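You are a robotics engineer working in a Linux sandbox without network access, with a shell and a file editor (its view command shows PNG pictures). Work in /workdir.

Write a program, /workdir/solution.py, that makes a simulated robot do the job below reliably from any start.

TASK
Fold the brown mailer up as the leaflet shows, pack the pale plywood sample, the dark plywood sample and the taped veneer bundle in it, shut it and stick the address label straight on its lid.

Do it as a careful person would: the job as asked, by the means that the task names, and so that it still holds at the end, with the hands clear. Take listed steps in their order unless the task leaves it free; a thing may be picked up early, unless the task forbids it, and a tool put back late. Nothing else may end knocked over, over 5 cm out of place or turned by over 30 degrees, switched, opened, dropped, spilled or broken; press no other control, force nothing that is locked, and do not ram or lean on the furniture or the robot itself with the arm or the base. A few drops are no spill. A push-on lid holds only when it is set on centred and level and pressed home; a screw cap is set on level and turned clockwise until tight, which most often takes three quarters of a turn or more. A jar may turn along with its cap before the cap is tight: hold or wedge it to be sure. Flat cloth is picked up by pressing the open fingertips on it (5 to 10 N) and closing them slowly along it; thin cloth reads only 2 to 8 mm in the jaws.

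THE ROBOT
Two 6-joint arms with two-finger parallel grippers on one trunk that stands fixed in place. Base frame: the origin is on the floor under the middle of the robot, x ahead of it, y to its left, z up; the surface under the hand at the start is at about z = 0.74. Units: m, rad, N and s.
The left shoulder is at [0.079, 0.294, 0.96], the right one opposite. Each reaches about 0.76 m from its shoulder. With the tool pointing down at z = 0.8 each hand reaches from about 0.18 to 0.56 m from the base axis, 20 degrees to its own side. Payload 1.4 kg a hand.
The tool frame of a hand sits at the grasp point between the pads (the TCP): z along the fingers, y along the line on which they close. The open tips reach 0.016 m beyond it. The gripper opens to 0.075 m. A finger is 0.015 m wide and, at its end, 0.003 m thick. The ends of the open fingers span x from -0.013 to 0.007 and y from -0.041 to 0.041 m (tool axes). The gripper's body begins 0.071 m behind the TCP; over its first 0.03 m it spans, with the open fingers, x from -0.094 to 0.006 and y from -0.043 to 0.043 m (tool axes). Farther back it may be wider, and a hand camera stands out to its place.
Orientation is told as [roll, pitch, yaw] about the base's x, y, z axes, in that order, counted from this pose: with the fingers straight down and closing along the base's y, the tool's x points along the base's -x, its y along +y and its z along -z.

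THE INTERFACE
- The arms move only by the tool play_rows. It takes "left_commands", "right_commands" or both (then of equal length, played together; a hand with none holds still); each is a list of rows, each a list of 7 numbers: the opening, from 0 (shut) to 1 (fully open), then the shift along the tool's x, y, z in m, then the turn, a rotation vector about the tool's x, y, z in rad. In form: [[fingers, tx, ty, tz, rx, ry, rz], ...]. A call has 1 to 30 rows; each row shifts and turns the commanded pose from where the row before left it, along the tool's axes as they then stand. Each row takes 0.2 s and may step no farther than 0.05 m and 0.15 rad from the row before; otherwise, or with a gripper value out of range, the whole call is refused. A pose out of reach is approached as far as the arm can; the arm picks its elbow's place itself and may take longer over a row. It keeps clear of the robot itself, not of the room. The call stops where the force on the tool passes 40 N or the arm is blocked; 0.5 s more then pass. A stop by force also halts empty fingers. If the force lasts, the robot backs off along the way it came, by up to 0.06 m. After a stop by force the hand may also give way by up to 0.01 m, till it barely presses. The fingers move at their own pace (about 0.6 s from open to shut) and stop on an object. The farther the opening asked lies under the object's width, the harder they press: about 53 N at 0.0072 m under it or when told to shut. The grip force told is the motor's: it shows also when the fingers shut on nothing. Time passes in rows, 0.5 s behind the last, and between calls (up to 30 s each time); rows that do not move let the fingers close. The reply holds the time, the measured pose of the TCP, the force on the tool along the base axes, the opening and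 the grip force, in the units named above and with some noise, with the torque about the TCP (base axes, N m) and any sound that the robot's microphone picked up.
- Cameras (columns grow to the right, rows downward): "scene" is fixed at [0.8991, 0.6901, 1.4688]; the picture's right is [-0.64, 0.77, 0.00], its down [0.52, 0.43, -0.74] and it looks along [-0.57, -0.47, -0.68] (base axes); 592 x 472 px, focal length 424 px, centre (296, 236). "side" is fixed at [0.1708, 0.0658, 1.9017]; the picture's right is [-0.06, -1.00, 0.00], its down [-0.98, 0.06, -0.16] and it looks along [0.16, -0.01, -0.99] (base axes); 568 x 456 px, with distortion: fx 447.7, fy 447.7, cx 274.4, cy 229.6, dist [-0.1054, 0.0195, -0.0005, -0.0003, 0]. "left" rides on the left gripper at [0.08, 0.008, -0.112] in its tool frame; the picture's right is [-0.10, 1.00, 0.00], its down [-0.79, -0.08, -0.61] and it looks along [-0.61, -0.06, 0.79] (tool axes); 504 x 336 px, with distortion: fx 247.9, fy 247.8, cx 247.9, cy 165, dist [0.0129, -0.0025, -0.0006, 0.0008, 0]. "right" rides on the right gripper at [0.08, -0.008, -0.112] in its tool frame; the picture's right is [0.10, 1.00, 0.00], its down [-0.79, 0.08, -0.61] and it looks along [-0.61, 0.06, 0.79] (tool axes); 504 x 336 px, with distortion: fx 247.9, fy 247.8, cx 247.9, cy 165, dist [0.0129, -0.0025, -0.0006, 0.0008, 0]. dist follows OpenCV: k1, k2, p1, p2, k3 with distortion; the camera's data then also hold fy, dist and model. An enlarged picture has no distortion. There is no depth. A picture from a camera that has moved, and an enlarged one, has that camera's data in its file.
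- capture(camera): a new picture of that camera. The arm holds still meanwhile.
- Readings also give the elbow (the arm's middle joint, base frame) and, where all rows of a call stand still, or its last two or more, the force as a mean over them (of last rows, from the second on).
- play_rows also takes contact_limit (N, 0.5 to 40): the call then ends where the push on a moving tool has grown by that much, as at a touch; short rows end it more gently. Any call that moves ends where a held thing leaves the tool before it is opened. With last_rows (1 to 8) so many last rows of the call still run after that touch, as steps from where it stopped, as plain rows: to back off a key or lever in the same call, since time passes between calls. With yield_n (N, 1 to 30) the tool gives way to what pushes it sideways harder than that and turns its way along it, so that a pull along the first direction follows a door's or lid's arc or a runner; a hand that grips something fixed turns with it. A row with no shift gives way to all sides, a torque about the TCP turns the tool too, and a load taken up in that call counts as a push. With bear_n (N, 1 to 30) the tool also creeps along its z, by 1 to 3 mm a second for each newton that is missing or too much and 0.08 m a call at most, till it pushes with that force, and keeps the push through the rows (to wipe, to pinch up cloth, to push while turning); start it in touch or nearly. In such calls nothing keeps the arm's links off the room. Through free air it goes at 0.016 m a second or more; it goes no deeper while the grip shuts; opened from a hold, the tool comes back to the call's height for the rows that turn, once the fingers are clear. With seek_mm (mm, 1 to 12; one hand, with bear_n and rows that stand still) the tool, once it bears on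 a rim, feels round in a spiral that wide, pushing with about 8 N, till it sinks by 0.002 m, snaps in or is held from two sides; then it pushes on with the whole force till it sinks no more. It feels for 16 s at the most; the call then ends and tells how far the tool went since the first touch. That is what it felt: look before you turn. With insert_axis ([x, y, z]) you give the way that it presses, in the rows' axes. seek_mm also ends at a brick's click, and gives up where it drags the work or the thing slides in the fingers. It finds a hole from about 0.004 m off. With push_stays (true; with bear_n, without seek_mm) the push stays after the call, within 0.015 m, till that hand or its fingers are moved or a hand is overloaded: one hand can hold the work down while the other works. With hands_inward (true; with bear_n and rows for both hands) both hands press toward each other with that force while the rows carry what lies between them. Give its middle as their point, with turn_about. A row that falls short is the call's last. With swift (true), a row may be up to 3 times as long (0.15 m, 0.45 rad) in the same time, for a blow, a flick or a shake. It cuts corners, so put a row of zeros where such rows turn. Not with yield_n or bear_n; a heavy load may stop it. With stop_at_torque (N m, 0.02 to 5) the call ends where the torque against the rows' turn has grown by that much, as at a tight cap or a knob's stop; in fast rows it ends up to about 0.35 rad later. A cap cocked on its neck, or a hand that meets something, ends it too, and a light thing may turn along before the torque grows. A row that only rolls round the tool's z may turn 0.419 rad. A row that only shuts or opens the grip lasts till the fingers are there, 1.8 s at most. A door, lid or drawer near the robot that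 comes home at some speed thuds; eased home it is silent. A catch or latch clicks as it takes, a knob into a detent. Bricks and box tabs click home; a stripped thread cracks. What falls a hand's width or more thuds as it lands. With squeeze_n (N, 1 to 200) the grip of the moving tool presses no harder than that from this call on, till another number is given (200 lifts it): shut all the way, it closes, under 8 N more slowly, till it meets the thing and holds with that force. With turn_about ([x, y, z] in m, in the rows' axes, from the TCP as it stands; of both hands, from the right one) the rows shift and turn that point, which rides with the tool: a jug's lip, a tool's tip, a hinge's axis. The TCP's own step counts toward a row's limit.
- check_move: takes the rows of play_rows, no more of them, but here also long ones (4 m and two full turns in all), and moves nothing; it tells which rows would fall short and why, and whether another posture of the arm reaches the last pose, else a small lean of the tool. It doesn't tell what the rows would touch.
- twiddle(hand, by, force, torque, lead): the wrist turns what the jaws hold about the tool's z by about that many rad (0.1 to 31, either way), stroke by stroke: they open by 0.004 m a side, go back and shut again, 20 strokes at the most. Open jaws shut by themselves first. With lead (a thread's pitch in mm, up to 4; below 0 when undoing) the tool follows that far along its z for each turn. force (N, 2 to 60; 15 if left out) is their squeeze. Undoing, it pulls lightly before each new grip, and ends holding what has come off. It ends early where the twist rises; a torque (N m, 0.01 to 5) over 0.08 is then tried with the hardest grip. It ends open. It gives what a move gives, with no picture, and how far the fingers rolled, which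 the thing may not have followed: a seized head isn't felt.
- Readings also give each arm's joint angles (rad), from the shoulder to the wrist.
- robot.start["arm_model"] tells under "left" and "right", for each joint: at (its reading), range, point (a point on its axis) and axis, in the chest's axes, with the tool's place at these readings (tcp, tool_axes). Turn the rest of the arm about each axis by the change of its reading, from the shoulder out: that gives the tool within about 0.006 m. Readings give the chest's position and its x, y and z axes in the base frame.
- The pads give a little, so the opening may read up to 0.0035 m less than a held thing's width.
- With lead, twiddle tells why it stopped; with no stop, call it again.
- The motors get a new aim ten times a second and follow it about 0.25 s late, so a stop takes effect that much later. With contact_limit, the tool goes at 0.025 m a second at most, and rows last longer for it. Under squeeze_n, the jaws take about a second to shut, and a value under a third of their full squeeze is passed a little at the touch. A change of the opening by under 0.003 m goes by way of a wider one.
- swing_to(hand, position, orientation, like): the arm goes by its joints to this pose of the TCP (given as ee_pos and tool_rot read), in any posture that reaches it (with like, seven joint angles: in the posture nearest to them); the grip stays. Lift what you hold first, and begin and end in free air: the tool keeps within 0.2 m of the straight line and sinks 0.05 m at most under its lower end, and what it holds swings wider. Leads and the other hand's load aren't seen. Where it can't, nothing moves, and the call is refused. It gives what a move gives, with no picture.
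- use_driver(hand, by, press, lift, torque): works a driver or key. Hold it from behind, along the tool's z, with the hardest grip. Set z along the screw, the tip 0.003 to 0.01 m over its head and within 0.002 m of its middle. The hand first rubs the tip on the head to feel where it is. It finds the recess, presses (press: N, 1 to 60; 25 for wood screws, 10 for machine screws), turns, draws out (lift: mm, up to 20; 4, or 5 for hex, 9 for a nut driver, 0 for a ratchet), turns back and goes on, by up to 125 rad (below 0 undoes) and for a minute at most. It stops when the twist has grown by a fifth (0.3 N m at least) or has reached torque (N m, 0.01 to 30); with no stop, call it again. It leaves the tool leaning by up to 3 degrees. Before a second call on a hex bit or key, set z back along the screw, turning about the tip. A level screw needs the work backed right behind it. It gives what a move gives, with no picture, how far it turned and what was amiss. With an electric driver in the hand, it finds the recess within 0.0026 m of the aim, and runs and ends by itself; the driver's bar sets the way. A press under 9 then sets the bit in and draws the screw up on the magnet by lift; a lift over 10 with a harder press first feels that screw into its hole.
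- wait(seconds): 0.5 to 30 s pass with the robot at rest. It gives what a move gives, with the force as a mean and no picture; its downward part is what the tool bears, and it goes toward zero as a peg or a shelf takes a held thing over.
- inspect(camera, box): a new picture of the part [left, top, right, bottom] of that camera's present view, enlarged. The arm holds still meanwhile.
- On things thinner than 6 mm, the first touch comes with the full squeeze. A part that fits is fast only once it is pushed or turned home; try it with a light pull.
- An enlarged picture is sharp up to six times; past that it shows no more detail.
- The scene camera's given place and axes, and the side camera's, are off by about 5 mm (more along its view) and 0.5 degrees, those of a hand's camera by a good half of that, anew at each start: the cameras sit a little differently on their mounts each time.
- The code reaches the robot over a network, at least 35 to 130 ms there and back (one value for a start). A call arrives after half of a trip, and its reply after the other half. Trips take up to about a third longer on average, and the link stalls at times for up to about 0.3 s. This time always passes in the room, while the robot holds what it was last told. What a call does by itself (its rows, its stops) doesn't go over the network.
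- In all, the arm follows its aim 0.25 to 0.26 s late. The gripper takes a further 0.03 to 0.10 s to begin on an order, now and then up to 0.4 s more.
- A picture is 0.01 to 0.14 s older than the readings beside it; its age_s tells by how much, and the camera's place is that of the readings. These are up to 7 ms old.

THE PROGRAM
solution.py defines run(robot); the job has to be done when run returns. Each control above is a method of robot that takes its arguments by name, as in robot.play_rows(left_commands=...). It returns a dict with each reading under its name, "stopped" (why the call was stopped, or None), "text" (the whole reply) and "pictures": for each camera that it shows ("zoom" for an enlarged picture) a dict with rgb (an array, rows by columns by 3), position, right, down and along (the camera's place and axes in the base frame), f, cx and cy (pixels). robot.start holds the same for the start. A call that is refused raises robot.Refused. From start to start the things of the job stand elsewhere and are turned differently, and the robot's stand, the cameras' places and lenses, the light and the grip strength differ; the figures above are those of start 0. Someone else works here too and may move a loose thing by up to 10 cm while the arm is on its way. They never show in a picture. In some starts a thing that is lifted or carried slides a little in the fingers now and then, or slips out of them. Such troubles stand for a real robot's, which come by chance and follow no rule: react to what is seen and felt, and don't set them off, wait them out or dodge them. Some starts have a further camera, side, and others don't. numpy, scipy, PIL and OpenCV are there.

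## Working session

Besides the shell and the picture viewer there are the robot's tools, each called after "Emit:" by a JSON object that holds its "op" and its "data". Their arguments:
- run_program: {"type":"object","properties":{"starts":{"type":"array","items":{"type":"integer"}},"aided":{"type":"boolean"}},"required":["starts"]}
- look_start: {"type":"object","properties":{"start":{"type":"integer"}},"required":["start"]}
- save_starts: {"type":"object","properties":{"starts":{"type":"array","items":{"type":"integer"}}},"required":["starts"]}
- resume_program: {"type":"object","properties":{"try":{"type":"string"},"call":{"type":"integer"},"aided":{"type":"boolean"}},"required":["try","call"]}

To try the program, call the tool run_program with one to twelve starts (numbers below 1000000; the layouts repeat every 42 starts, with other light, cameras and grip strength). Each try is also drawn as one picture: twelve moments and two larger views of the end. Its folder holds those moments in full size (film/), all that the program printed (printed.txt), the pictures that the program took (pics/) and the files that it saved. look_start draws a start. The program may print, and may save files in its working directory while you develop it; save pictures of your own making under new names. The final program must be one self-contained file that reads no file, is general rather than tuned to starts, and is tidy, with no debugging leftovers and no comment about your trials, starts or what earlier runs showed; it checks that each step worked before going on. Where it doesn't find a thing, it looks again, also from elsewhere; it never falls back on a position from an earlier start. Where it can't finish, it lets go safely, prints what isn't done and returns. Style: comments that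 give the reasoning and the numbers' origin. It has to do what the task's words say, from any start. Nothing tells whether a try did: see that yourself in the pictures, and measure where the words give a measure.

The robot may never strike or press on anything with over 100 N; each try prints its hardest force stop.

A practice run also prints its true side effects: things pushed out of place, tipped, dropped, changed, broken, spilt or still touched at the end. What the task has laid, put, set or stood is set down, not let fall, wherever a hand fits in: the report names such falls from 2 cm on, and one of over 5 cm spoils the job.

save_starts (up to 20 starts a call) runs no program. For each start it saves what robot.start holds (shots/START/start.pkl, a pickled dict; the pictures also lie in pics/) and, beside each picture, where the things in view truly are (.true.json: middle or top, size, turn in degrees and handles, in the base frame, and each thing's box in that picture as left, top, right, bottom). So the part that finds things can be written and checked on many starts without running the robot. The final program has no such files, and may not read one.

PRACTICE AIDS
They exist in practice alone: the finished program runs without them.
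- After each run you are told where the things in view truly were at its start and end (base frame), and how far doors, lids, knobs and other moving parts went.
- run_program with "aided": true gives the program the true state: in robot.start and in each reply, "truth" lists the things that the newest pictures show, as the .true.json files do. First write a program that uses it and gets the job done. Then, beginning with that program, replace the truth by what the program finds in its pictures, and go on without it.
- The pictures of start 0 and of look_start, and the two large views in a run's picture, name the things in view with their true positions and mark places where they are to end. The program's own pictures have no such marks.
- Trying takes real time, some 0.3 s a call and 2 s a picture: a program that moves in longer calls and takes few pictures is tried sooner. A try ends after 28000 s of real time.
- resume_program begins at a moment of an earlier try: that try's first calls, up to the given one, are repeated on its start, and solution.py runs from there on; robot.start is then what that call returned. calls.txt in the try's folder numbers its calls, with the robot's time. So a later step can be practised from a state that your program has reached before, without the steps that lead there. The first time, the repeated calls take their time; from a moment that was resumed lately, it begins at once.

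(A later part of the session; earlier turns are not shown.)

```bash
cd /workdir; cat src/see.py src/fit.py
```

```text
# ---- the things on the table ----
CELL=5; GRID=np.stack(np.meshgrid(np.arange(100,1000,CELL),np.arange(-750,751,CELL),[0.],indexing='ij'),-1)[:,:,0]
LIMBS=np.split(np.arange(len(RADIUS)+2),np.cumsum([len(FINGER),len(FINGER),12,3,3,len(MOTOR),len(FOREARM)]))
def mask_arms(v,postures):
    """marks the pixels that the arms may cover, limb by limb"""
    v.open=np.ones(v.rgb.shape[:2],np.uint8); ring=A([[np.cos(a),np.sin(a)] for a in rad(np.arange(0,360,30))])@v.R[:,:2].T
    for h,(q,opening,shift) in postures.items():
        B=np.r_[balls(h,q,opening),fk(h,q)[2][1:3]]+shift; far=norm(B-v.p,axis=1); r=np.r_[RADIUS,55,55]+np.minimum(.05*far,16)
        for limb in LIMBS:
            k=limb[((B[limb]-v.p)@v.R[:,2]>r[limb])&(far[limb]>60)]
            if len(k): cv2.fillConvexPoly(v.open,cv2.convexHull(v.pixel(B[k,None]+r[k,None,None]*ring).reshape(-1,2).astype(np.int32)),0)
def laid_out(views,z,*tests):
    """for each test of colour, the share of the views in which a cell at height z passes it; sharper views count more"""
    total=0; weight=1e-9
    for v in views:
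        P=GRID+z*Z; U=v.pixel(P); c=v.sample(U); w=v.shows(P,U)*(v.p[2]-z)/norm(P-v.p,axis=-1)**2; total=total+A([t(c) for t in tests])*w; weight=weight+w
    return (total/weight).astype(np.float32)
def rectangle(half,centre=(0,0)):
    t=np.stack(np.meshgrid(*[np.arange(-120,121,CELL)]*2,indexing='ij'),-1); return (np.abs(t-centre)<=half).all(-1).astype(np.float32)
def match(layers,yaws):
    """the best score at each cell, and its yaw, of templates laid over their maps"""
    turned=lambda t,a:cv2.warpAffine(t,cv2.getRotationMatrix2D((len(t)//2,len(t)//2),float(a),1),t.shape)/np.abs(t).sum()
    scores=A([sum(cv2.filter2D(m,-1,turned(t,a),borderType=cv2.BORDER_CONSTANT) for m,t in layers) for a in yaws]); return scores.max(0),A(yaws)[scores.argmax(0)]
def footprint(b,grow=0):
    """the cells that the mailer covers, seen from above"""
    m=np.zeros(GRID.shape[:2],np.uint8)
    for n,(R,t) in fold(b.ang).items():
        P=(A([[x,y,0] for x,y in PANELS[n][3]])@R.T+t)@b.M.T+b.c; cv2.fillPoly(m,[np.round((P-GRID[0,0])[:,1::-1]/CELL).astype(np.int32)],1)
    return cv2.distanceTransform(1-m,cv2.DIST_L2,5)*CELL<=grow
def is_wood(c): return (warmth(c)>-.005)&(yellowness(c)>.05)
def is_white(c): return (c.min(-1)>125)&(np.abs(yellowness(c))<.05)
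def is_dark(c): return (c.max(-1)<125)&(warmth(c)>-.035)&(yellowness(c)<.03)
SAMPLE=A([50,24,9.]); LABEL=A([33,45,0.]); LABEL_Z=815.
def fit_block(views,pose,half,z,inner,outer,step,reach=(12,8,5,3,3)):
    """fits a block's outline to the pictures. Gives its pose and the share of its outline that was found"""
    corners=A([[x,y,u] for x in(-1,1) for y in(-1,1) for u in(-1,1)])*half; at=lambda x,P:P@rot(Z,pose[2]+x[2]).T+[pose[0]+x[0],pose[1]+x[1],z]; x=np.zeros(3); u=np.linspace(.12,.88,12)[:,None,None]
    for L in reach:
        found=[]; tried=1e-9
        for v in views:
            a=corners[cv2.convexHull(v.pixel(at(x,corners)).astype(np.float32),returnPoints=False)[:,0]]; d=np.roll(a,-1,0)-a; k=norm(d,axis=1)>30; P=(a[k]+u*d[k]).reshape(-1,3); T=np.tile(d[k]/50,(len(u),1))
            U,n=normals(v,at(x,P),at(x,T)-at(x,0*T),at(x,P/50)-at(x,0*P),None); o,fall,c,e,ok=v.across(U,n,L); shown=v.shows(at(x,P),U)
            off,good=peaks(o,step(fall,c),ok&inner(c)&outer(e),L,.04); good&=shown; found.append((v,P[good],(U+off[:,None]*n)[good],n[good])); tried+=shown.sum()
        x,r,_=settle(lambda x:np.concatenate([((v.pixel(at(x,P))-E)*n).sum(1) for v,P,E,n in found]),x,np.diag(1/A([25,25,20.])**2),max(.7,L/4))
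    return pose+x,(np.abs(r)<1.5).sum()/max(tried,24)
def greening(fall,c): return (fall[...,0]-fall[...,1]+.3*np.abs(fall[...,0]))/(c.mean(-1)+20)
def find_samples(views,mailer):
    """poses of the wooden blocks that lie free on the table, the surer ones first"""
    wood,table=laid_out(views,TABLE+9,is_wood,is_table); wood[mailer]=0; table[mailer]=.7; inside=rectangle((50,22)); ring=rectangle((72,47))-rectangle((57,32))
    score,yaw=match([(wood-table,inside),(table-wood,ring)],range(0,180,6)); score[mailer]=0; found=[]
    while score.max()>1:
        i=np.unravel_index(score.argmax(),score.shape); found.append((A([*GRID[i][:2],yaw[i]]),score[i])); score[norm(GRID-GRID[i],axis=-1)<50]=0
    return found
def fit_sample(views,pose): return fit_block(views,pose,SAMPLE,TABLE+9,is_wood,is_table,greening)
def find_label(views):
    """the white label lies on the dark feeder, which reaches out behind it"""
    white,dark=laid_out(views,LABEL_Z,is_white,is_dark); score,yaw=match([(white-.5*dark,rectangle((30,42))),(dark-white,rectangle((55,52),(0,38))*(1-rectangle((38,50))))],range(-270,90,5))
    i=np.unravel_index(score.argmax(),score.shape); return A([*GRID[i][:2],yaw[i]]),score[i]
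def paling(fall,c): return fall[...,2]/(c[...,2]+20)
def fit_label(views,pose): return fit_block(views,pose,LABEL,LABEL_Z,lambda c:c.min(-1)>110,lambda c:~is_white(c),paling,(8,5,3,3))
class Clutter:
    """whatever hides the table and is nothing known; it is taken to be as high as the leaflet's stand"""
    def __init__(s,views,known):
        bare=np.any([laid_out([v],TABLE,is_table)[0]>.5 for v in views],0); s.table=cv2.morphologyEx((bare|known).astype(np.uint8),cv2.MORPH_CLOSE,np.ones((3,3)))
        inner=cv2.morphologyEx(s.table,cv2.MORPH_OPEN,np.ones((9,9))); i,j=(np.flatnonzero(inner.sum(k)>25) for k in(1,0)); top=np.zeros_like(inner); top[i[0]:,j[0]+3:j[-1]-2]=1
        solid=cv2.morphologyEx((1-s.table)*top,cv2.MORPH_OPEN,np.ones((7,7)))*(GRID[...,0]>430); s.gap=cv2.distanceTransform(1-solid.astype(np.uint8),cv2.DIST_L2,5)*CELL
    def away(s,P): return np.hypot(lookup(s.gap,P),np.maximum(P[...,2]-TABLE-280,0))
def lookup(m,P): return m[tuple(np.clip(((P[...,k]-GRID[0,0,k])/CELL+.5).astype(int),0,m.shape[k]-1) for k in(0,1))]
def sheet(g,x,P):
    """where the points P of a label lie that hangs from the place g.p, the rear of its middle line; g.R are its axes there.
    x: its shift along these, its turn about them, and by how much it bends down over its length"""
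    v=P[:,1]+HELD; bend=rad(x[6])/90*v; L=np.c_[P[:,0],v*np.sinc(bend/np.pi),-v*bend/2]
    return (L@expm(rad(x[3:6])).T+x[:3])@g.R.T+g.p
HELD=32
def fit_sheet(views,g):
    """fits the hanging label to the pictures. Gives its x and the share of its outline that was found"""
    P,T=np.split(A([[s*33,v,0,0,1,0] for s in(1,-1) for v in range(-38,43,5)]+[[u,s*45,0,1,0,0] for s in(1,-1) for u in range(-29,30,5)],float),2,1); best=0,np.zeros(7)
    for first in([0,0,0,-8,0,0,0],[0,0,0,-8,0,12,0],[0,0,0,-8,0,-12,0],[0,0,0,-24,0,0,0],[0,0,0,8,0,0,0]):
        x=A(first,float)
        for L in(20,14,9,6,4,3,3):
            found=[]; tried=0
            for v in views:
                Q=sheet(g,x,P); U,n=normals(v,Q,sheet(g,x,P+T)-Q,sheet(g,x,1.02*P)-Q,None); l=max(2,round(L*v.f[0]/norm(g.p-v.p)/1.5)); o,fall,c,e,ok=v.across(U,n,l); shown=v.shows(Q,U)
                off,good=peaks(o,paling(fall,c),ok&is_paper(c)&~is_paper(e),l,.06); good&=shown; found.append((v,P[good],(U+off[:,None]*n)[good],n[good],l/L)); tried+=shown.sum()
            x,r,_=settle(lambda x:np.concatenate([((v.pixel(sheet(g,x,P))-E)*n).sum(1)/k for v,P,E,n,k in found]),x,np.diag(1/A([6,6,3,14,8,12,15.])**2),max(.7,L/4))
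        best=max(best,((np.abs(r)<1.5).sum()/max(tried,40),x),key=lambda e:e[0])
    return best[::-1]
def is_paper(c): return (c.min(-1)>110)&(np.abs(yellowness(c))<.05)
# ---- the mailer's shape in the pictures ----
PANEL_AT=np.full((512,512),-1,np.int8)
for _i,_p in enumerate(PANELS.values()): cv2.fillPoly(PANEL_AT,[np.round((A(_p[3])+[256,160])[:,::-1]*8).astype(np.int32)],_i,shift=3)
CORNERS=[np.c_[p[3],np.full(len(p[3]),1.5)] for p in PANELS.values()]
def _beyond():
    i,j=np.round(EDGE_AT[:,:2]+1.6*EDGE_OUT[:,:2]+[256,160]).astype(int).T; names=list(PANELS); parent=A([names.index(p[0] or'base') for p in PANELS.values()]); k=PANEL_AT[i,j]
    return np.where((k>=0)&((parent[k]==EDGE_PANEL)|(parent[EDGE_PANEL]==k))&(k!=EDGE_PANEL),k,-1)
EDGE_BEYOND=_beyond(); RIM=np.flatnonzero((EDGE_BEYOND>EDGE_PANEL)|(EDGE_BEYOND<0))
UNKNOWNS=['x','y','yaw','tilt',*list(PANELS)[1:]]
def shape(state):
    """turn and shift of each panel in the base frame"""
    M,c=placed(state[:3]); R,t=zip(*fold(dict(zip(UNKNOWNS[3:],state[3:]))).values()); return M@A(R),A(t)@M.T+c
def rim(R,t,k): i=EDGE_PANEL[k]; return np.einsum('nij,nj->ni',R[i],EDGE_AT[k]+1.5*Z)+t[i]
def dot(a,b): return np.einsum('...i,...i',a,b)
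class Outline:
    """the border points k of the mailer in some state: their places, outward directions, directions and the panels' normals"""
    def __init__(s,state,k=RIM):
        s.R,s.t=shape(state); s.k=k; R=s.R[EDGE_PANEL[k]]; s.P=rim(s.R,s.t,k); s.out=np.einsum('nij,nj->ni',R,EDGE_OUT[k]); s.N=R[:,:,2]; s.T=np.cross(s.N,s.out)
    def seen(s,v):
        """which points lie on the card's outline in this view, their step from the middle of the card to that outline, its outward direction,
        their weight, and whether there's more card behind them"""
        i,j=EDGE_PANEL[s.k],EDGE_BEYOND[s.k]; eye=np.einsum('nji,nj->ni',s.R,v.p-s.t)-1.5*Z; m=np.flatnonzero((j<0)|(eye[i,2]*eye[j,2]<0)); P,N,out=s.P[m],s.N[m],s.out[m]
        ray=P-v.p; a,c=dot(ray,N),dot(ray,out); h=np.hypot(a,c); w=h/np.sqrt(dot(ray,ray)); n=(np.abs(a)/h)[:,None]*out-(np.sign(a)*c/h)[:,None]*N; step=n*np.where(j[m]<0,1.5*np.abs(c)/h,1.5)[:,None]
        x,y,z=(s.R.transpose(2,0,1).reshape(-1,3)@(P+step+n).T).reshape(3,len(eye),-1)-(np.einsum('nji,nj->in',s.R,s.t)+[[0],[0],[1.5]])[...,None]; u=z/(z-eye[:,2:]+1e-9)
        hit=PANEL_AT[(x+u*(eye[:,:1]-x)+256.5).clip(0,511).astype(int),(y+u*(eye[:,1:2]-y)+160.5).clip(0,511).astype(int)]==np.arange(len(eye))[:,None]
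        keep=~(hit&(u>-.003)&(u<1)).any(0)&(w>.3); return m[keep],step[keep],n[keep],w[keep],(hit&(u<0)).any(0)[keep]
def prepare(v,blocks,clutter=None):
    """maps for scoring: where there is card or table, and how near an edge of each of eight directions is"""
    c=v.soft; v.tint=np.stack([np.log(light(c)),4*warmth(c)],-1)
    for k in blocks: cv2.fillConvexPoly(v.open,cv2.convexHull(v.pixel(k.c+(A(list(np.ndindex(2,2,2)))*2-1)*(k.half+3)@k.R.T).astype(np.int32)),0)
    v.vote=cv2.resize((is_wood(c)*1.-is_table(c)).astype(np.float32)*v.open,None,fx=.5,fy=.5,interpolation=cv2.INTER_AREA)
    if clutter:
        y,x=np.indices(v.vote.shape)*2; ray=np.stack([(x-v.c[0])/v.f[0],(y-v.c[1])/v.f[1],1+0*x],-1)@v.R.T; ray/=np.maximum(-ray[...,2:],.01); at=lambda z:v.p+ray*(v.p[2]-TABLE-z)
        v.vote=np.minimum(v.vote,(lookup(clutter.table,at(0))>0)&(lookup(clutter.gap,at(100))>0))
    gx,gy=(cv2.Sobel(v.tint,-1,*d,scale=1/8/EDGE) for d in((1,0),(0,1)))
    slopes=[cv2.magnitude(*cv2.split(cv2.addWeighted(gx,np.cos(a),gy,np.sin(a),0))) for a in np.arange(8)*np.pi/8]
    v.edges=A([cv2.GaussianBlur(cv2.dilate((slopes[i]-1.2*slopes[i-4]-.5).clip(0,1),np.ones((3,3))),(7,7),1.5) for i in range(8)])
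EDGE=.025
def cover(views,state):
    """the area of card, less that of table, that the mailer in this state would cover in the pictures"""
    polys=[C@Q.T+p for C,Q,p in zip(CORNERS,*shape(state))]; ends=np.cumsum([0,*map(len,polys)]); polys=np.vstack(polys); total=0
    for v in views:
        mask=np.zeros(v.vote.shape,np.uint8); U=(v.pixel(polys)*4-1.5).astype(np.int32)
        for a,e in zip(ends,ends[1:]): cv2.fillPoly(mask,[U[a:e]],1,shift=3)
        total+=cv2.mean(v.vote,mask)[0]*cv2.countNonZero(mask)*(2*norm(polys[0]-v.p)/v.f[0])**2
    return total
def traced(views,state):
    """how much of the outline lies on edges, how much would by chance, and how much is in view"""
    o=Outline(state,RIM[::3]); sums=np.zeros(3)
    for v in views:
        m,step,_,w,backed=o.seen(v); P=o.P[m]+step; U=v.pixel(P); d=v.pixel(P+o.T[m])-U; x,y=(U+.5).clip(0,A(v.open.shape[::-1])-1).astype(int).T; w=w*v.open[y,x]*v.within(U)
        hit=v.edges[np.round(np.arctan2(d[:,0],-d[:,1])*8/np.pi).astype(int)%8,y,x]; sums+=w@hit,w@(.4-.15*backed),w.sum()
    return sums
def evidence(views,state): found,chance,_=traced(views,state); return found-chance+cover(views,state)/AREA
AREA=150.
def belief(views,state,guess): return evidence(views,state)-8*np.minimum(np.abs(state-guess)[3:]/20,1).sum()
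def polish(views,state,doubt,reach):
    """robust least squares of the outline on the edges, for the state and for small errors of each camera"""
    m=len(state); x=np.zeros(m+6*len(views)); prior=np.diag(1/np.concatenate([doubt]+[v.spread for v in views])**2)
    for L in reach:
        line=Outline(state+x[:m]); rows=[]; residuals=[]; shapes=[shape(state+x[:m]+.05*e) for e in np.eye(m)]
        for i,v in enumerate(views):
            own=slice(m+6*i,m+6*i+6); cam=v.moved(x[own]); k,step,n,w,backed=line.seen(v); k,P,T=RIM[k],line.P[k],line.T[k]
            if not len(k): continue
            U,n=normals(v,P+step,T,n,cam); o=np.arange(-L-1,L+1.1,.5); C=v.sample(U[:,None]+o[:,None]*n[:,None],v.tint); g=C[:,:-4]-C[:,4:]
            d,good=peaks(o[2:-2],np.where(backed[:,None],np.abs(g[...,0]),np.maximum(g[...,1],.3*np.abs(g[...,0]))),C[:,:-4,1]>-.05,L,.05); good&=v.shows(P,U)
            k,P,step,U,n,d=(e[good] for e in(k,P,step,U,n,d)); off=lambda P,cam:((v.pixel(P+step,cam)-U)*n).sum(1); J=np.zeros((len(k),len(x)))
            J[:,:m]=np.stack([off(rim(*s,k),cam)/.05 for s in shapes],1); J[:,own]=np.stack([off(P,v.moved(x[own]+.01*e))/.01/s for e,s in zip(np.diag(v.spread),v.spread)],1); rows.append(J); residuals.append(-d)
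        J,r=np.vstack(rows),np.concatenate(residuals); dx=0*x; scale=max(1,L/3)
        for _ in range(4): w=.25/(1+((r+J@dx)/scale)**2)**1.5/scale**2; H=J.T@(J*w[:,None])+prior; dx=-np.linalg.solve(H,J.T@(w*r)+prior@x)
        x=x+dx
    return state+x[:m]
def changed(state,**k):
    state=state.copy()
    for n,a in k.items(): state[UNKNOWNS.index(n)]=a
    return state
def slid(views,state,first=32):
    """the pose that explains the pictures best, by steps that get smaller"""
    steps=np.eye(3,len(state))*[[1],[1],[.3]]
    for size in(32,16,8,4,2):
        score=(lambda s:cover(views,s)) if size>8 else(lambda s:evidence(views,s)); best=score(state)
        for _ in range(12*(size<=first)):
            value,s=max(((score(s),s) for s in state+size*np.r_[steps,-steps]),key=lambda e:e[0])
            if value<=best: break
            best,state=value,s
    return state
RANGE={'fw':(0,120),'bw':(0,100),'l':(-40,104),'tf':(-12,124),'fe':(-44,150),'be':(-44,150),'ow':(0,104),'lw':(-12,140)}
def scanned(views,state,n,guess):
    """the state with the best angle of crease n; an inner wall is searched together with its outer wall"""
    best=lambda states:max(states,key=lambda s:belief(views,s,guess)); get=lambda s,n:s[UNKNOWNS.index(n)]
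    if n[1:]=='iw':
        side=lambda ow,a:changed(state,**{n[0]+'ow':ow,n[0]+'wt':min(.6*a,85),n:a-min(.6*a,85)})
        ow,a=max(((ow,a) for ow in range(18,91,9) for a in range(0,181,15)),key=lambda e:evidence(views,side(*e)))
        return best([state]+[side(ow+i,a+j) for i in(-5,0,5) for j in(-8,0,8)])
    if n=='tilt': return slid(views,best([changed(state,tilt=0)]+[changed(state,tilt=a,bw=a+d) for a in range(6,91,6) for d in(0,get(state,'bw')-a)]),8)
    state=best([state]+[changed(state,**{n:a}) for a in range(*RANGE.get(n) or RANGE[n[1:]],4)])
    return best(changed(state,**{n:get(state,n)+d}) for d in(-1.5,0,1.5))
CREASES=['bw','fw','l','tf',*(s+k for k in('ow','fe','be','lw','iw') for s in'rl')]
def fit_mailer(views,state,likely,locked):
    """the state that explains the pictures, starting from the last one, and the share of its outline that lies on edges. The creases that are
    likely to have changed are searched first; any other change must gain as much as 75 mm of outline. Locked creases are out of sight"""
    def share(): found,_,shown=traced(views,state); return found/max(shown,40)
    def polished(*reach): return polish(views,state,A([5,5,2]+[.1 if n in locked or(n=='tilt' and not a) else 6 if a or n=='l' else 1.5 for n,a in zip(UNKNOWNS[3:],state[3:])]),reach)
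    guess=state; tried=[]
    for moved in(False,True):
        state=slid(views,guess) if moved else guess
        for n in likely: state=scanned(views,state,n,guess)
        state=slid(views,state,4); state=polished(6,3); tried.append(state)
        if share()>.88: break
    state=max(tried,key=lambda s:evidence(views,s))
    for _ in range(4):
        before=state; names=[n for n in CREASES if n not in locked and(n[1:]!='iw' or state[UNKNOWNS.index(n[0]+'ow')]>15)]
        for n in(['base','tilt'] if share()<.75 else[])+names:
            s=slid(views,state) if n=='base' else scanned(views,state,n,guess); gain=belief(views,s,guess)-belief(views,state,guess)
            if gain>2: log('   fit',n,round(gain),(s-state)[s!=state]); state=s
        if state is before: break
        state=polished(6,3)
    state=polished(4,3); return state,share()
LATCHED={'ow':90,'wt':82,'iw':96,'fe':90,'be':90}
def settled(state,latched):
    """the angles of a state; what reads nearly flat is flat, but for the ears, which the table bends back a little"""
    ang={n:0 if abs(a)<(4 if n=='tilt' else 9) and n!='l' and n[1:] not in('fe','be') else float(a) for n,a in zip(UNKNOWNS[3:],state[3:])}
    if ang['l']>85: ang['tf']=80
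    return {**ang,**{s+k:a for s in latched for k,a in LATCHED.items()}}
```

```bash
cd /workdir; sed -n 1,215p src/ops.py
```

```text
STIFF={'fw':.45,'bw':.5,'l':.45,'tf':.43,'fe':.145,'be':.145,'ow':.3,'wt':.3,'iw':.3,'lw':.27}
def stiffness(n): return STIFF.get(n) or STIFF[n[1:]]
def moment(n,th,rest): return 1000*stiffness(n)*rad(max(0,min(th-rest,.36*th+10)))
def sprung(th): return max(0,min(.6*th,.75*(th-18)))
def bent(ang,**k): return dict(ang,**k)
class Hinge:
    """the crease of panel n, abreast of its point x, y"""
    def __init__(s,ang,n,x,y):
        parent,at,out,_=PANELS[n]; R,t=fold(ang)[parent]; s.r=(A([x,y])-at)@out; s.name=n; s.x,s.y=x,y
        s.c=R@[*(A([x,y])-s.r*A(out)),1.5]+t; s.e=R@[*out,0]; s.n=R[:,2]
    def out(s,th): return s.e*np.cos(rad(th))+s.n*np.sin(rad(th))
    def at(s,th,r,off): return s.c+r*s.out(th)-(off+1.5)*s.out(th+90)
    def polar(s,p,off):
        a,b=(p-s.c)@s.e,(p-s.c)@s.n; r=np.hypot(a,b); return (deg(np.arctan2(b,a)+np.arcsin(min(1,(off+1.5)/r)))+90)%360-90,r
def between(x,xs,Rs):
    u=np.interp(x,xs,range(len(xs))); i=min(int(u),len(xs)-2); return Rs[i]@expm((u-i)*logm(Rs[i].T@Rs[i+1]))
def grab(b,h,w,N=12):
    """takes hold of a handle, sets its wall upright and leans on it"""
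    (above,_),(at,_),*way=w.path(b.ang,0)[:-2]; travel(b,h,above,28); b.go({h:at},v=14); b.grip(h,0,hold=3,squeeze_n=50); b.show('grab',[h]); b.held[h]=w,dict(b.ang)
    if w.n=='fw': return b.go({h:[at.but(g=0,F=-6*Z),way[-1][0].but(F=-N*Z)]},v=8,w=.06,tag='handle')
    for g,ang in way:
        th=ang['bw']; _,y,z=g.p-[0,61.5,1.5]; M=moment('bw',th,b.ang['bw'])+30*np.cos(rad(th))-80; down=np.clip(M/max(-y,1),4,11 if y<2 else 5)
        b.go({h:g.but(F=[0,-np.clip((M+down*y)/z,0,.35*down+1.5),-down])},v=6,w=.06,tag='erect')
    if N: b.go({h:g.but(F=-N*Z)},tag='handle',hold=1)
def backed(b,h,g,far):
    """the goal g drawn back along the fingers, or more upward where the arm can't follow that"""
    home=b.M.T@unit([60,-300*h,TABLE]-b.c); ways=[g.by(*far*unit(d)) for d in(-g.R[:,2],Z-g.R[:,2],Z,Z+.5*home,Z+home)]; R=b.M@g.R
    return max(ways,key=lambda e:min(.05,b.arm[h].solve(b.c+b.M@e.p-R@e.pt,R,ik(h,b.c+b.M@e.p-R@e.pt,R)[0])[1]))
def hold(b,h,g,N=19):
    if hasattr(g,'handle'): return grab(b,h,g.handle)
    travel(b,h,backed(b,h,g,45),g.g); b.go({h:g.by(0,0,10)}); b.go({h:g.by(0,0,0)},v=6); b.go({h:g.but(F=-N*Z)},tag='hold')
def unhold(b,h,far=45,fast=False):
    """a wall that nothing holds fast is eased back to where it rests, since it overshoots if it snaps back"""
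    if h in b.held:
        w,before=b.held.pop(h); angs=w.eased(before)[:1 if fast else 3]
        b.go({h:[w.goal(e,F=-3*Z) for e in angs]},v=7,w=.07,tag='ease'); b.go({h:w.goal(angs[-1],28)},rows=4,squeeze_n=200); return b.go({h:w.goal(angs[-1],28,55)},v=20)
    g=b.goal(h).but(F=0*Z); b.go({h:[g,backed(b,h,g,far)]})
def in_turn(b):
    """the order in which the hands leave: the upper one first, but an arm that reaches across before the one whose place it takes"""
    return sorted(NAME,key=lambda h:(apart(balls(h,WATCH,75),b.balls(-h),BEHIND>15)<80,-b.at(h)[2]))
def park(b,*hands):
    for h in hands or in_turn(b):
        if np.abs(b.arm[h].q-WATCH).max()>.001: travel(b,h,WATCH,0 if b.label and h==RIGHT else 75)
        if b.arm[h].astray or np.abs(b.arm[h].qm-b.arm[h].q).max()>.02: b.anchor(h)
def alone(b,h):
    """the other hand gets out of the way of one that works alone"""
    if np.abs(b.arm[-h].q-AWAY).max()>.001: travel(b,-h,AWAY,75)
def sweep(b,h,p,Rs,offs,rest,step,most):
    """carries the finger round the crease. The arm is soft, so it leans on with most of the crease's force, and adds what its lag shows to be missing"""
    H=p.H; aimed=None; th=p.ths[0]; extra=0; along=lambda a,v:np.interp(a,p.ths,v); shift=lambda a:A([along(a,v) for v in p.shifts.T])
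    for i in range(24):
        th,r=H.polar(b.at(h)-shift(th if aimed is None else aimed),along(th+step/2,offs))
        if th>p.ths[-1]-2-10*(r<p.radii[-1]-12): break
        if aimed is not None:
            lag=aimed-th
            if extra>=most and lag>.8*asked: break
            extra=np.clip(extra+.02*most*(lag-1)*r/50,-.3*most,most)
        aimed=min(th+step,p.ths[-1]+2); asked=aimed-th; mid=(th+2*aimed)/3; want=along(aimed,p.radii)
        F=(.75*moment(H.name,aimed,rest)/want+extra)*(H.out(mid+90)-H.out(mid)*np.tan(rad(12*np.clip((r-want)/5+1,0,1.6))))
        b.go({h:G(H.at(aimed,r+np.clip(want-r,-5,3),along(aimed,offs))+shift(aimed),between(aimed,p.ths,Rs),0,F)},v=8,tag=f'{H.name}{th:.0f}r{r:.0f}x{extra:.0f}')
    return th
class Push:
    """a fold by one finger tip: the way in, the sweep from first to goal with the tip at the panel's points spot(angle), and the way back out"""
    def __init__(s,b,n,spot,first,goal,enter,leave,also=(),along=lambda th:{}):
        s.H=Hinge(b.ang,n,*spot(first)); s.k=len(enter); s.ths=np.linspace(first,goal,int((goal-first)/24)+2); s.axis=np.cross(s.H.e,s.H.n)
        hinges=[Hinge(bent(b.ang,**along(th)),n,*spot(th)) for th in s.ths]; s.radii=[e.r for e in hinges]; s.shifts=A([e.c-s.H.c for e in hinges])
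        s.after=bent(b.ang,**{n:max(sprung(goal),b.ang[n]) if goal>100 else goal-6}); back=np.linspace(goal,s.after[n],4)[1:]
        at=lambda th,gap,where:Contact(n,*where,bent(b.ang,**{n:th},**along(th)),gap,also,most=np.interp(th,[60,110],[30,13]) if also else 13)
        s.stages=enter+[at(th,0,spot(th)) for th in s.ths]+[at(th,gap,spot(goal)) for th,gap in zip(back,(1,2,10))]+leave(s.after)
def plan_push(b,pushes,near):
    best=(np.inf,)
    for p in pushes: best=team(b,p.stages,(lambda P,o:near(P,o,p)) if callable(near) else near,best)
    if len(best)==1: return best
    return *best,[p for p in pushes if p.stages is best[3]][0]
def pause(b,seconds):
    while seconds>0: b.last={**b.last,**b.r.wait(seconds=min(30,seconds))}; seconds-=30
    b.truth()
def push(b,pushes,near,step=11,most=7,dwell=0,lift=0):
    plan=(np.inf,)
    for ways in pushes:
        if len(plan)==1: plan=plan_push(b,ways,near)
    yield plan[0]
    cost,h,g,stages,goals,p=plan; n=p.H.name; rest=b.ang[n]; j=p.k+len(p.ths); log('plan',n,round(cost,1),NAME[h],p.H.x,'hold',getattr(g,'handle',g.p),g.R[:,2].round(1),g.g)
    travel(b,h,goals[0],0); hold(b,-h,g)
    if lift: e=g.handle.goal(bent(b.ang,fw=84)); b.go({-h:[e,e.by(0,0,lift)]},v=8,w=.07,tag='lift')
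    for i,(s,e) in enumerate(zip(stages[1:p.k+1],goals[1:]),1):
        if lift and i==p.k: b.go({-h:[g.handle.goal(bent(b.ang,fw=87)),g.but(g=0,F=-12*Z)]},v=6,w=.07,tag='lower')
        if e.p[2]<9 and not isinstance(s,Contact): b.exact(h,e,1.5,v=15,tag='in')
        else: b.go({h:e.but(F=.6*s.n*moment(n,s.ang[n],rest)/norm(e.p-p.H.c)) if isinstance(s,Contact) else e},v=10 if isinstance(s,Contact) else 20,tag='in')
    sweep(b,h,p,[e.R for e in goals[p.k:j]],[s.off(e.R[None])[0] for s,e in zip(stages[p.k:j],goals[p.k:])],rest,step,most)
    pause(b,dwell); b.show('top'); F=b.goal(h).F
    b.go({h:[e.but(F=u*norm(F)*s.n) for e,s,u in zip(goals[j:j+3],stages[j:],(.35,.12,0))]},v=9,tag='out'); b.go({h:goals[j+3:]},v=25); unhold(b,-h); b.ang=bent(b.ang,**{n:p.after[n]})
def front_pushes(b,goal=140):
    r=b.ang['fw']; a=bent(b.ang,fw=max(r,14)); out=[]
    for x in(45,-45,22,-22,68,-68):
        enter=[Stage([x,-142,60],b.ang),Stage([x,-138,8],b.ang),Stage([x,-119,6.5+max(0,r-20)*.6],a,{'fw':12})] if r<40 else [Stage([x,-135,80],b.ang),Contact('fw',x,-108,b.ang,14)]
        out.append(Push(b,'fw',lambda th:(x,np.interp(th,[32,70,100,140],[-114,-108,-108,-114])),max(r+8,32) if r<40 else r,goal,enter,lambda e:[Stage([x,-105,100],e)]))
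    return out
SHUT=A([(x,y*r,z,r) for x,z,r in FINGER for y in(1,-1)])
def flat_ear_pushes(b,n,goal=145):
    s=1 if n[0]=='r' else -1; r=b.ang[n]; out=[]
    for y in(88,):
        flap=Block([s*170,0,12],0,[66,63,12])
        def graze(R):
            B=(SHUT[:,:3]-TIP)@np.swapaxes(R,1,2); gap=(flap.away(B+[s*145,y,11])-SHUT[:,3]).min(-1)
            depth=9*np.where((B[...,2]>4)&(B[...,2]<30),(s*B[...,0]-SHUT[:,3])/np.maximum(B[...,2],4),9).min(-1)
            return (np.maximum(2-gap,0)/2)**2+(np.maximum(6-depth,0)/2.5)**2
        enter=[Stage([s*190,y,60],b.ang),Stage([s*176,y,13],b.ang),Stage([s*142,y,13],bent(b.ang,**{n:max(r,25)}),{n:30},like=graze)]
        out.append(Push(b,n,lambda th:(s*np.interp(th,[30,70],[143,145]),y),max(r+8,30),goal,enter,lambda e:[Stage([s*135,y,100],e)]))
    return out
def plan_erect(b,n):
    """the wrist can't follow the wall through a right angle, so it takes two or three strokes. Where even that fails,
    a part of the way will do for now: the raised lid takes less room, so the mailer can then be slid farther out"""
    for stroke,last,toll in((60,90,0),(52,90,0),(44,90,0),(48,82,8),(60,70,16),(60,58,20),(46,46,24)):
        ang=bent(b.ang,fw=87,tilt=0); stages=[]; starts=[]; top=0
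        if sprung(last)<ang['bw']+10: break
        while top<last-7:
            top=min(last,ang['bw']+stroke); more=handle_stages(ang,*by_ear(n,top)); more[0].fresh=True; starts.append(len(stages)); stages+=more; ang=bent(ang,bw=sprung(top))
        plan=team(b,stages,by_front(87))
        if plan[0]<25: return plan[0]+toll,*plan[1:3],[plan[4][i] for i in starts]
    return np.inf,
def erect(b,n,dwell=14):
    """raises the back wall by its ear n while the other hand holds the front wall"""
    plan=plan_erect(b,n); yield plan[0]
    cost,h,g,strokes=plan; log('plan erect',round(cost,1),NAME[h],[e.handle for e in strokes],'hold',g.handle); travel(b,h,strokes[0],28); hold(b,-h,g); guess=bent(b.ang,fw=87,tilt=0)
    for e in strokes:
        b.ang=dict(guess); grab(b,h,e.handle,0); pause(b,dwell); b.show('top'); unhold(b,h); guess['bw']=sprung(e.handle.up['bw'])
    unhold(b,-h); b.ang=bent(guess,bw=.8*guess['bw'])
def ear_pushes(b,n,goal=150):
    """the finger slides down the ear as it folds it, which draws the wall in; a level finger would push the wall back out"""
    s=1 if n[0]=='r' else -1; k=1 if n[1]=='b' else -1; r=b.ang[n]; out=[]
    for y in((80,) if k>0 else(88,98)):
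        H=Hinge(b.ang,n,s*150,k*y); clear=lambda e:Stage(H.at(e[n],H.r+12,28)+45*Z,e)
        out.append(Push(b,n,lambda th:(s*150,k*np.interp(th,[70,goal],[y,75])),r,goal,[clear(b.ang),Contact(n,s*150,k*y,b.ang,16)],lambda e:[clear(e)]))
    return out
def near_hinge(P,o,p):
    d=P-p.H.c; lever=np.abs(d@p.axis)/o; return np.where(lever<1.65,7*lever**2,np.inf)+norm(d[:,:2],axis=1)/80+abs(o-60)/20
def ear_pose(way,t,o,y,F=0,bend=0):
    s,k,cam,beta=way; out=k*Y; R0=frame(-Z*np.cos(rad(beta))-cam*X*np.sin(rad(beta)),cam*X); Q=rot(rot(k*X,t)@Y,-s*bend); crease=A([s*100,k*y,1.5])
    return G(crease+Q@[s*22,0,1.2+5*np.sin(rad(beta))],Q@rot(k*X,t)@R0,o,-F*Z,TIP-Y*np.sign(R0[:,1]@out)*(o/2+1.2))
def ear_stages(b,n,top):
    k=1 if n=='bw' else -1; rest=b.ang[n]; t0=max(-2.4,rest-20); ways=[(s,k,cam,beta) for s in(1,-1) for cam in(1,-1) for beta in(20,26,32,38)]; like=A([((w[3]-28)/12)**2+b.shun.get(w[:3],0) for w in ways])
    touch={e+p:45 for e in'rl' for p in(n[0]+'e','ow','lw')}; stages=[Posed([ear_pose(w,t0,70,58).by(0,0,45+rest*.6) for w in ways],b.ang,touch,like)]
    return ways,stages+[Posed([ear_pose(w,t,o,y) for w in ways],bent(b.ang,**{n:max(rest,t+rest-max(t0,0))}),touch) for t,o,y in[(t0,70,58)]+[(t,55,63) for t in np.linspace(t0,top,5)[1:]]]
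def plan_ear(b,n):
    best=(np.inf,)
    for top in(60,50,40):
        ways,stages=ear_stages(b,n,top); k=ways[0][1]; plan=team(b,stages,lambda P,o:norm((P-[0,k*30,0])[:,:2],axis=1)/60+abs(o-56)/20)
        if plan[0]+(60-top)/4<best[0]: best=plan[0]+(60-top)/4,plan[1],plan[2],ways[stages[0].goals.index(plan[4][0])],top
        if best[0]<(70-top)/4+2: break
    return best
def take_ear(b,h,way,rest,top):
    """pinches an ear up off the table, clamps it edge to edge and tilts it, and its wall with it, to top"""
    a=b.arm[h]; P=lambda *e:ear_pose(way,*e); up=rot(way[1]*X,rest)@Z
    for i,dip in enumerate((-3.6,-2.5,-4.1,-3)):
        t=dip if rest<5 else rest-4
        b.go({h:P(t,69,58).by(*12*up)}); b.exact(h,P(t,69,57).by(0,0,4),v=5); b.go({h:P(t,69,57,6)},rows=2)
        b.go({h:P(t,60,58,8)},rows=2,squeeze_n=10); b.go({h:P(t,62,58,8).but(g=52)},tag='shut'); t+=7
        b.go({h:P(t,a.opening,121-a.opening,8).but(g=50)},w=.035,tag='tilt'); b.go({h:P(t,55,64.6,5).but(g=43)},rows=3,hold=1,squeeze_n=35,tag='clamp')
        for goal in np.linspace(t,top,int((top-t)/15)+2)[1:]:
            if a.opening<49: break
            b.go({h:P(goal,55,64.6-goal/20,5).but(g=43).by(0,0,goal/40)},w=.05,tag='tilt'); t=goal
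        log('EAR',i,a.opening)
        if a.opening>49: return
        drop_ear(b,h,way,t,20)
    b.shun[way[:3]]=b.shun.get(way[:3],0)+3; raise Short('ear slips')
def drop_ear(b,h,way,t,far=55):
    if b.arm[h].opening>49: b.go({h:ear_pose(way,t,55,64.6,0,13).but(g=43).by(0,0,1.5)},w=.07,tag='bend')
    e=ear_pose(way,t,62,63,0,13*(b.arm[h].opening>49)).by(0,0,1.5); b.go({h:e},squeeze_n=200,tag='open'); b.go({h:e.but(p=e.p-20*e.R[:,2])},v=8,tag='off'); b.go({h:e.but(p=e.p-far*e.R[:,2])})
def raise_by_ear(b,n,dwell=20):
    plan=plan_ear(b,n); yield plan[0]
    cost,h,g,way,top=plan; log('plan ear',n,round(cost,1),NAME[h],way,top,'hold',g.p,g.R[:,2].round(1),g.g); rest=b.ang[n]
    travel(b,h,ear_pose(way,0,70,58).by(0,0,45+rest*.6),70); hold(b,-h,g); take_ear(b,h,way,rest,top); pause(b,dwell); t=.55*top-3
    b.go({h:ear_pose(way,t,55,63,2).but(g=43).by(0,0,1.5)},w=.07,tag='back'); drop_ear(b,h,way,t); unhold(b,-h); b.ang=bent(b.ang,**{n:.45*top})
def some(P): return P[np.linspace(0,len(P)-1,5).astype(int)]
def haul(b,P):
    """slides the flat blank along the poses P by one of its ears"""
    best=(np.inf,)
    for n in(n for n,most in(('bw',20),('fw',55)) if b.ang[n]<most):
        ways,stages=ear_stages(b,n,max(12,b.ang[n]+10)); last=stages[-1]; folded=A([np.inf if b.ang['rl'[s<0]+n[0]+'e']>15 else 0 for s,*_ in ways])
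        for h in NAME:
            cost=lambda b,s:rate(b,h,A([g.p+g.R@(TIP-g.pt) for g in s.goals]),A([g.R for g in s.goals]),s.opening,s.ang,s.touch)
            c=folded+stages[0].like+np.max([cost(b,s)[2] for s in stages],0)
            if c.min()>=best[0]: continue
            qs,_,cs=zip(*[cost(moved(b,p),last) for p in some(P)])
            c=c+np.max([*cs,cost(moved(b,P[-1]),stages[0])[2]],0)+np.where(np.abs(np.diff(qs,axis=0)).max((0,2))>1.5,np.inf,0)
            if c.min()<best[0]: best=c.min(),h,ways[c.argmin()],b.ang[n]
    yield best[0]
    cost,h,way,rest=best; top=max(12,rest+10); log('plan haul',round(cost,1),NAME[h],way,P[0],P[-1]); alone(b,h); travel(b,h,ear_pose(way,0,70,58).by(0,0,45+rest*.6),70); take_ear(b,h,way,rest,top)
    g=ear_pose(way,top-4,55,64).but(g=43).by(0,0,4); b.go({h:[b.into(g,p) for p in P]},v=15,w=.07,tag='haul',tries=0); b.set(*P[-1])
    pins=[e for _,e,B in holders(b,-h,[Stage(b.at(h),b.ang)],lambda P,o:abs(o-56)/20) if apart(B,b.balls(h),BEHIND>15)>75]; log('pins',len(pins))
    try:
        if pins: hold(b,-h,pins[0],8)
    except Blocked: pins=[]
    drop_ear(b,h,way,top-8)
    if pins: unhold(b,-h)
def moved(b,pose): c=copy.copy(b); c.set(*pose); return c
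RAISE=((15,4,4,45,55,1.2),(35,6,6,45,55,1.5),(60,7,6,45,55,1.7),(80,7,6,45,55,2),(90,8,7,45,55,2.5))
ROLL=((90,28,12,42,55,3),(90,52,13,38,48,3.5),(90,74,13,35,40,4),(90,90,15,33,32,5),(90,90,35,35,22,4.5),(90,90,55,39,12,4),(90,89,72,43,4,3.5),(90,78,93,45,0,3.5),(90,74,104,45,0,3))
class Flap:
    """stages of a hand at side flap n. The inner finger pushes the inner wall at r from its crease, and the outer finger comes to back the outer wall"""
    def __init__(s,b,n,handle):
        s.n=n; s.s=1 if n=='r' else -1; s.ways=[(beta,cam,y) for beta in(0,10,20,30,40) for cam in(-1,1) for y in(0,-12,-22)]; s.stages=[]; s.now=bent(b.ang,**handle[1])
    def add(s,x,z,t,o,ang,F=(0,0)):
        goals=[]
        for beta,cam,y in s.ways:
            R=rot(Y,s.s*t)@rot(X,beta)@frame(-Z,cam*Y); goals.append(G([s.s*x,y,z],R,o,[s.s*F[0],0,F[1]],TIP-Y*np.sign(s.s*R[0,1])*o/2))
        s.stages.append(Posed(goals,ang,{s.n+k:70 for k in('ow','wt','iw','fe','be')},A([(beta/30)**2+abs(y+10)/24 for beta,_,y in s.ways])/10))
    def push(s,ow,wt,iw,r,t,f,gap=0):
        if s.now[s.n+'ow']<38: wt=max(wt,s.now[s.n+'wt']+3)
        ang=bent(s.now,**{s.n+k:a for k,a in zip(('ow','wt','iw'),(ow,wt,iw))}); R,t0=fold(ang)[s.n+'iw']; x,_,z=(R@[s.s*(173.1+r),0,-1.5-gap]+t0)*[s.s,1,1]
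        across=105+np.interp(wt+iw,[65,87,105],[7,3,0])-x; t=max(t,(wt+iw<100)*min(55,deg(np.arctan2(z-46,across))))
        s.add(x,z,t,(ow>85)*np.clip(across/np.cos(rad(t)),0,75),ang,f*(R[:,2]*[s.s,1,1])[::2])
def raise_flap(b,n,lift=34):
    """the mailer is lifted by its front wall, so that a finger gets under the flat flap"""
```

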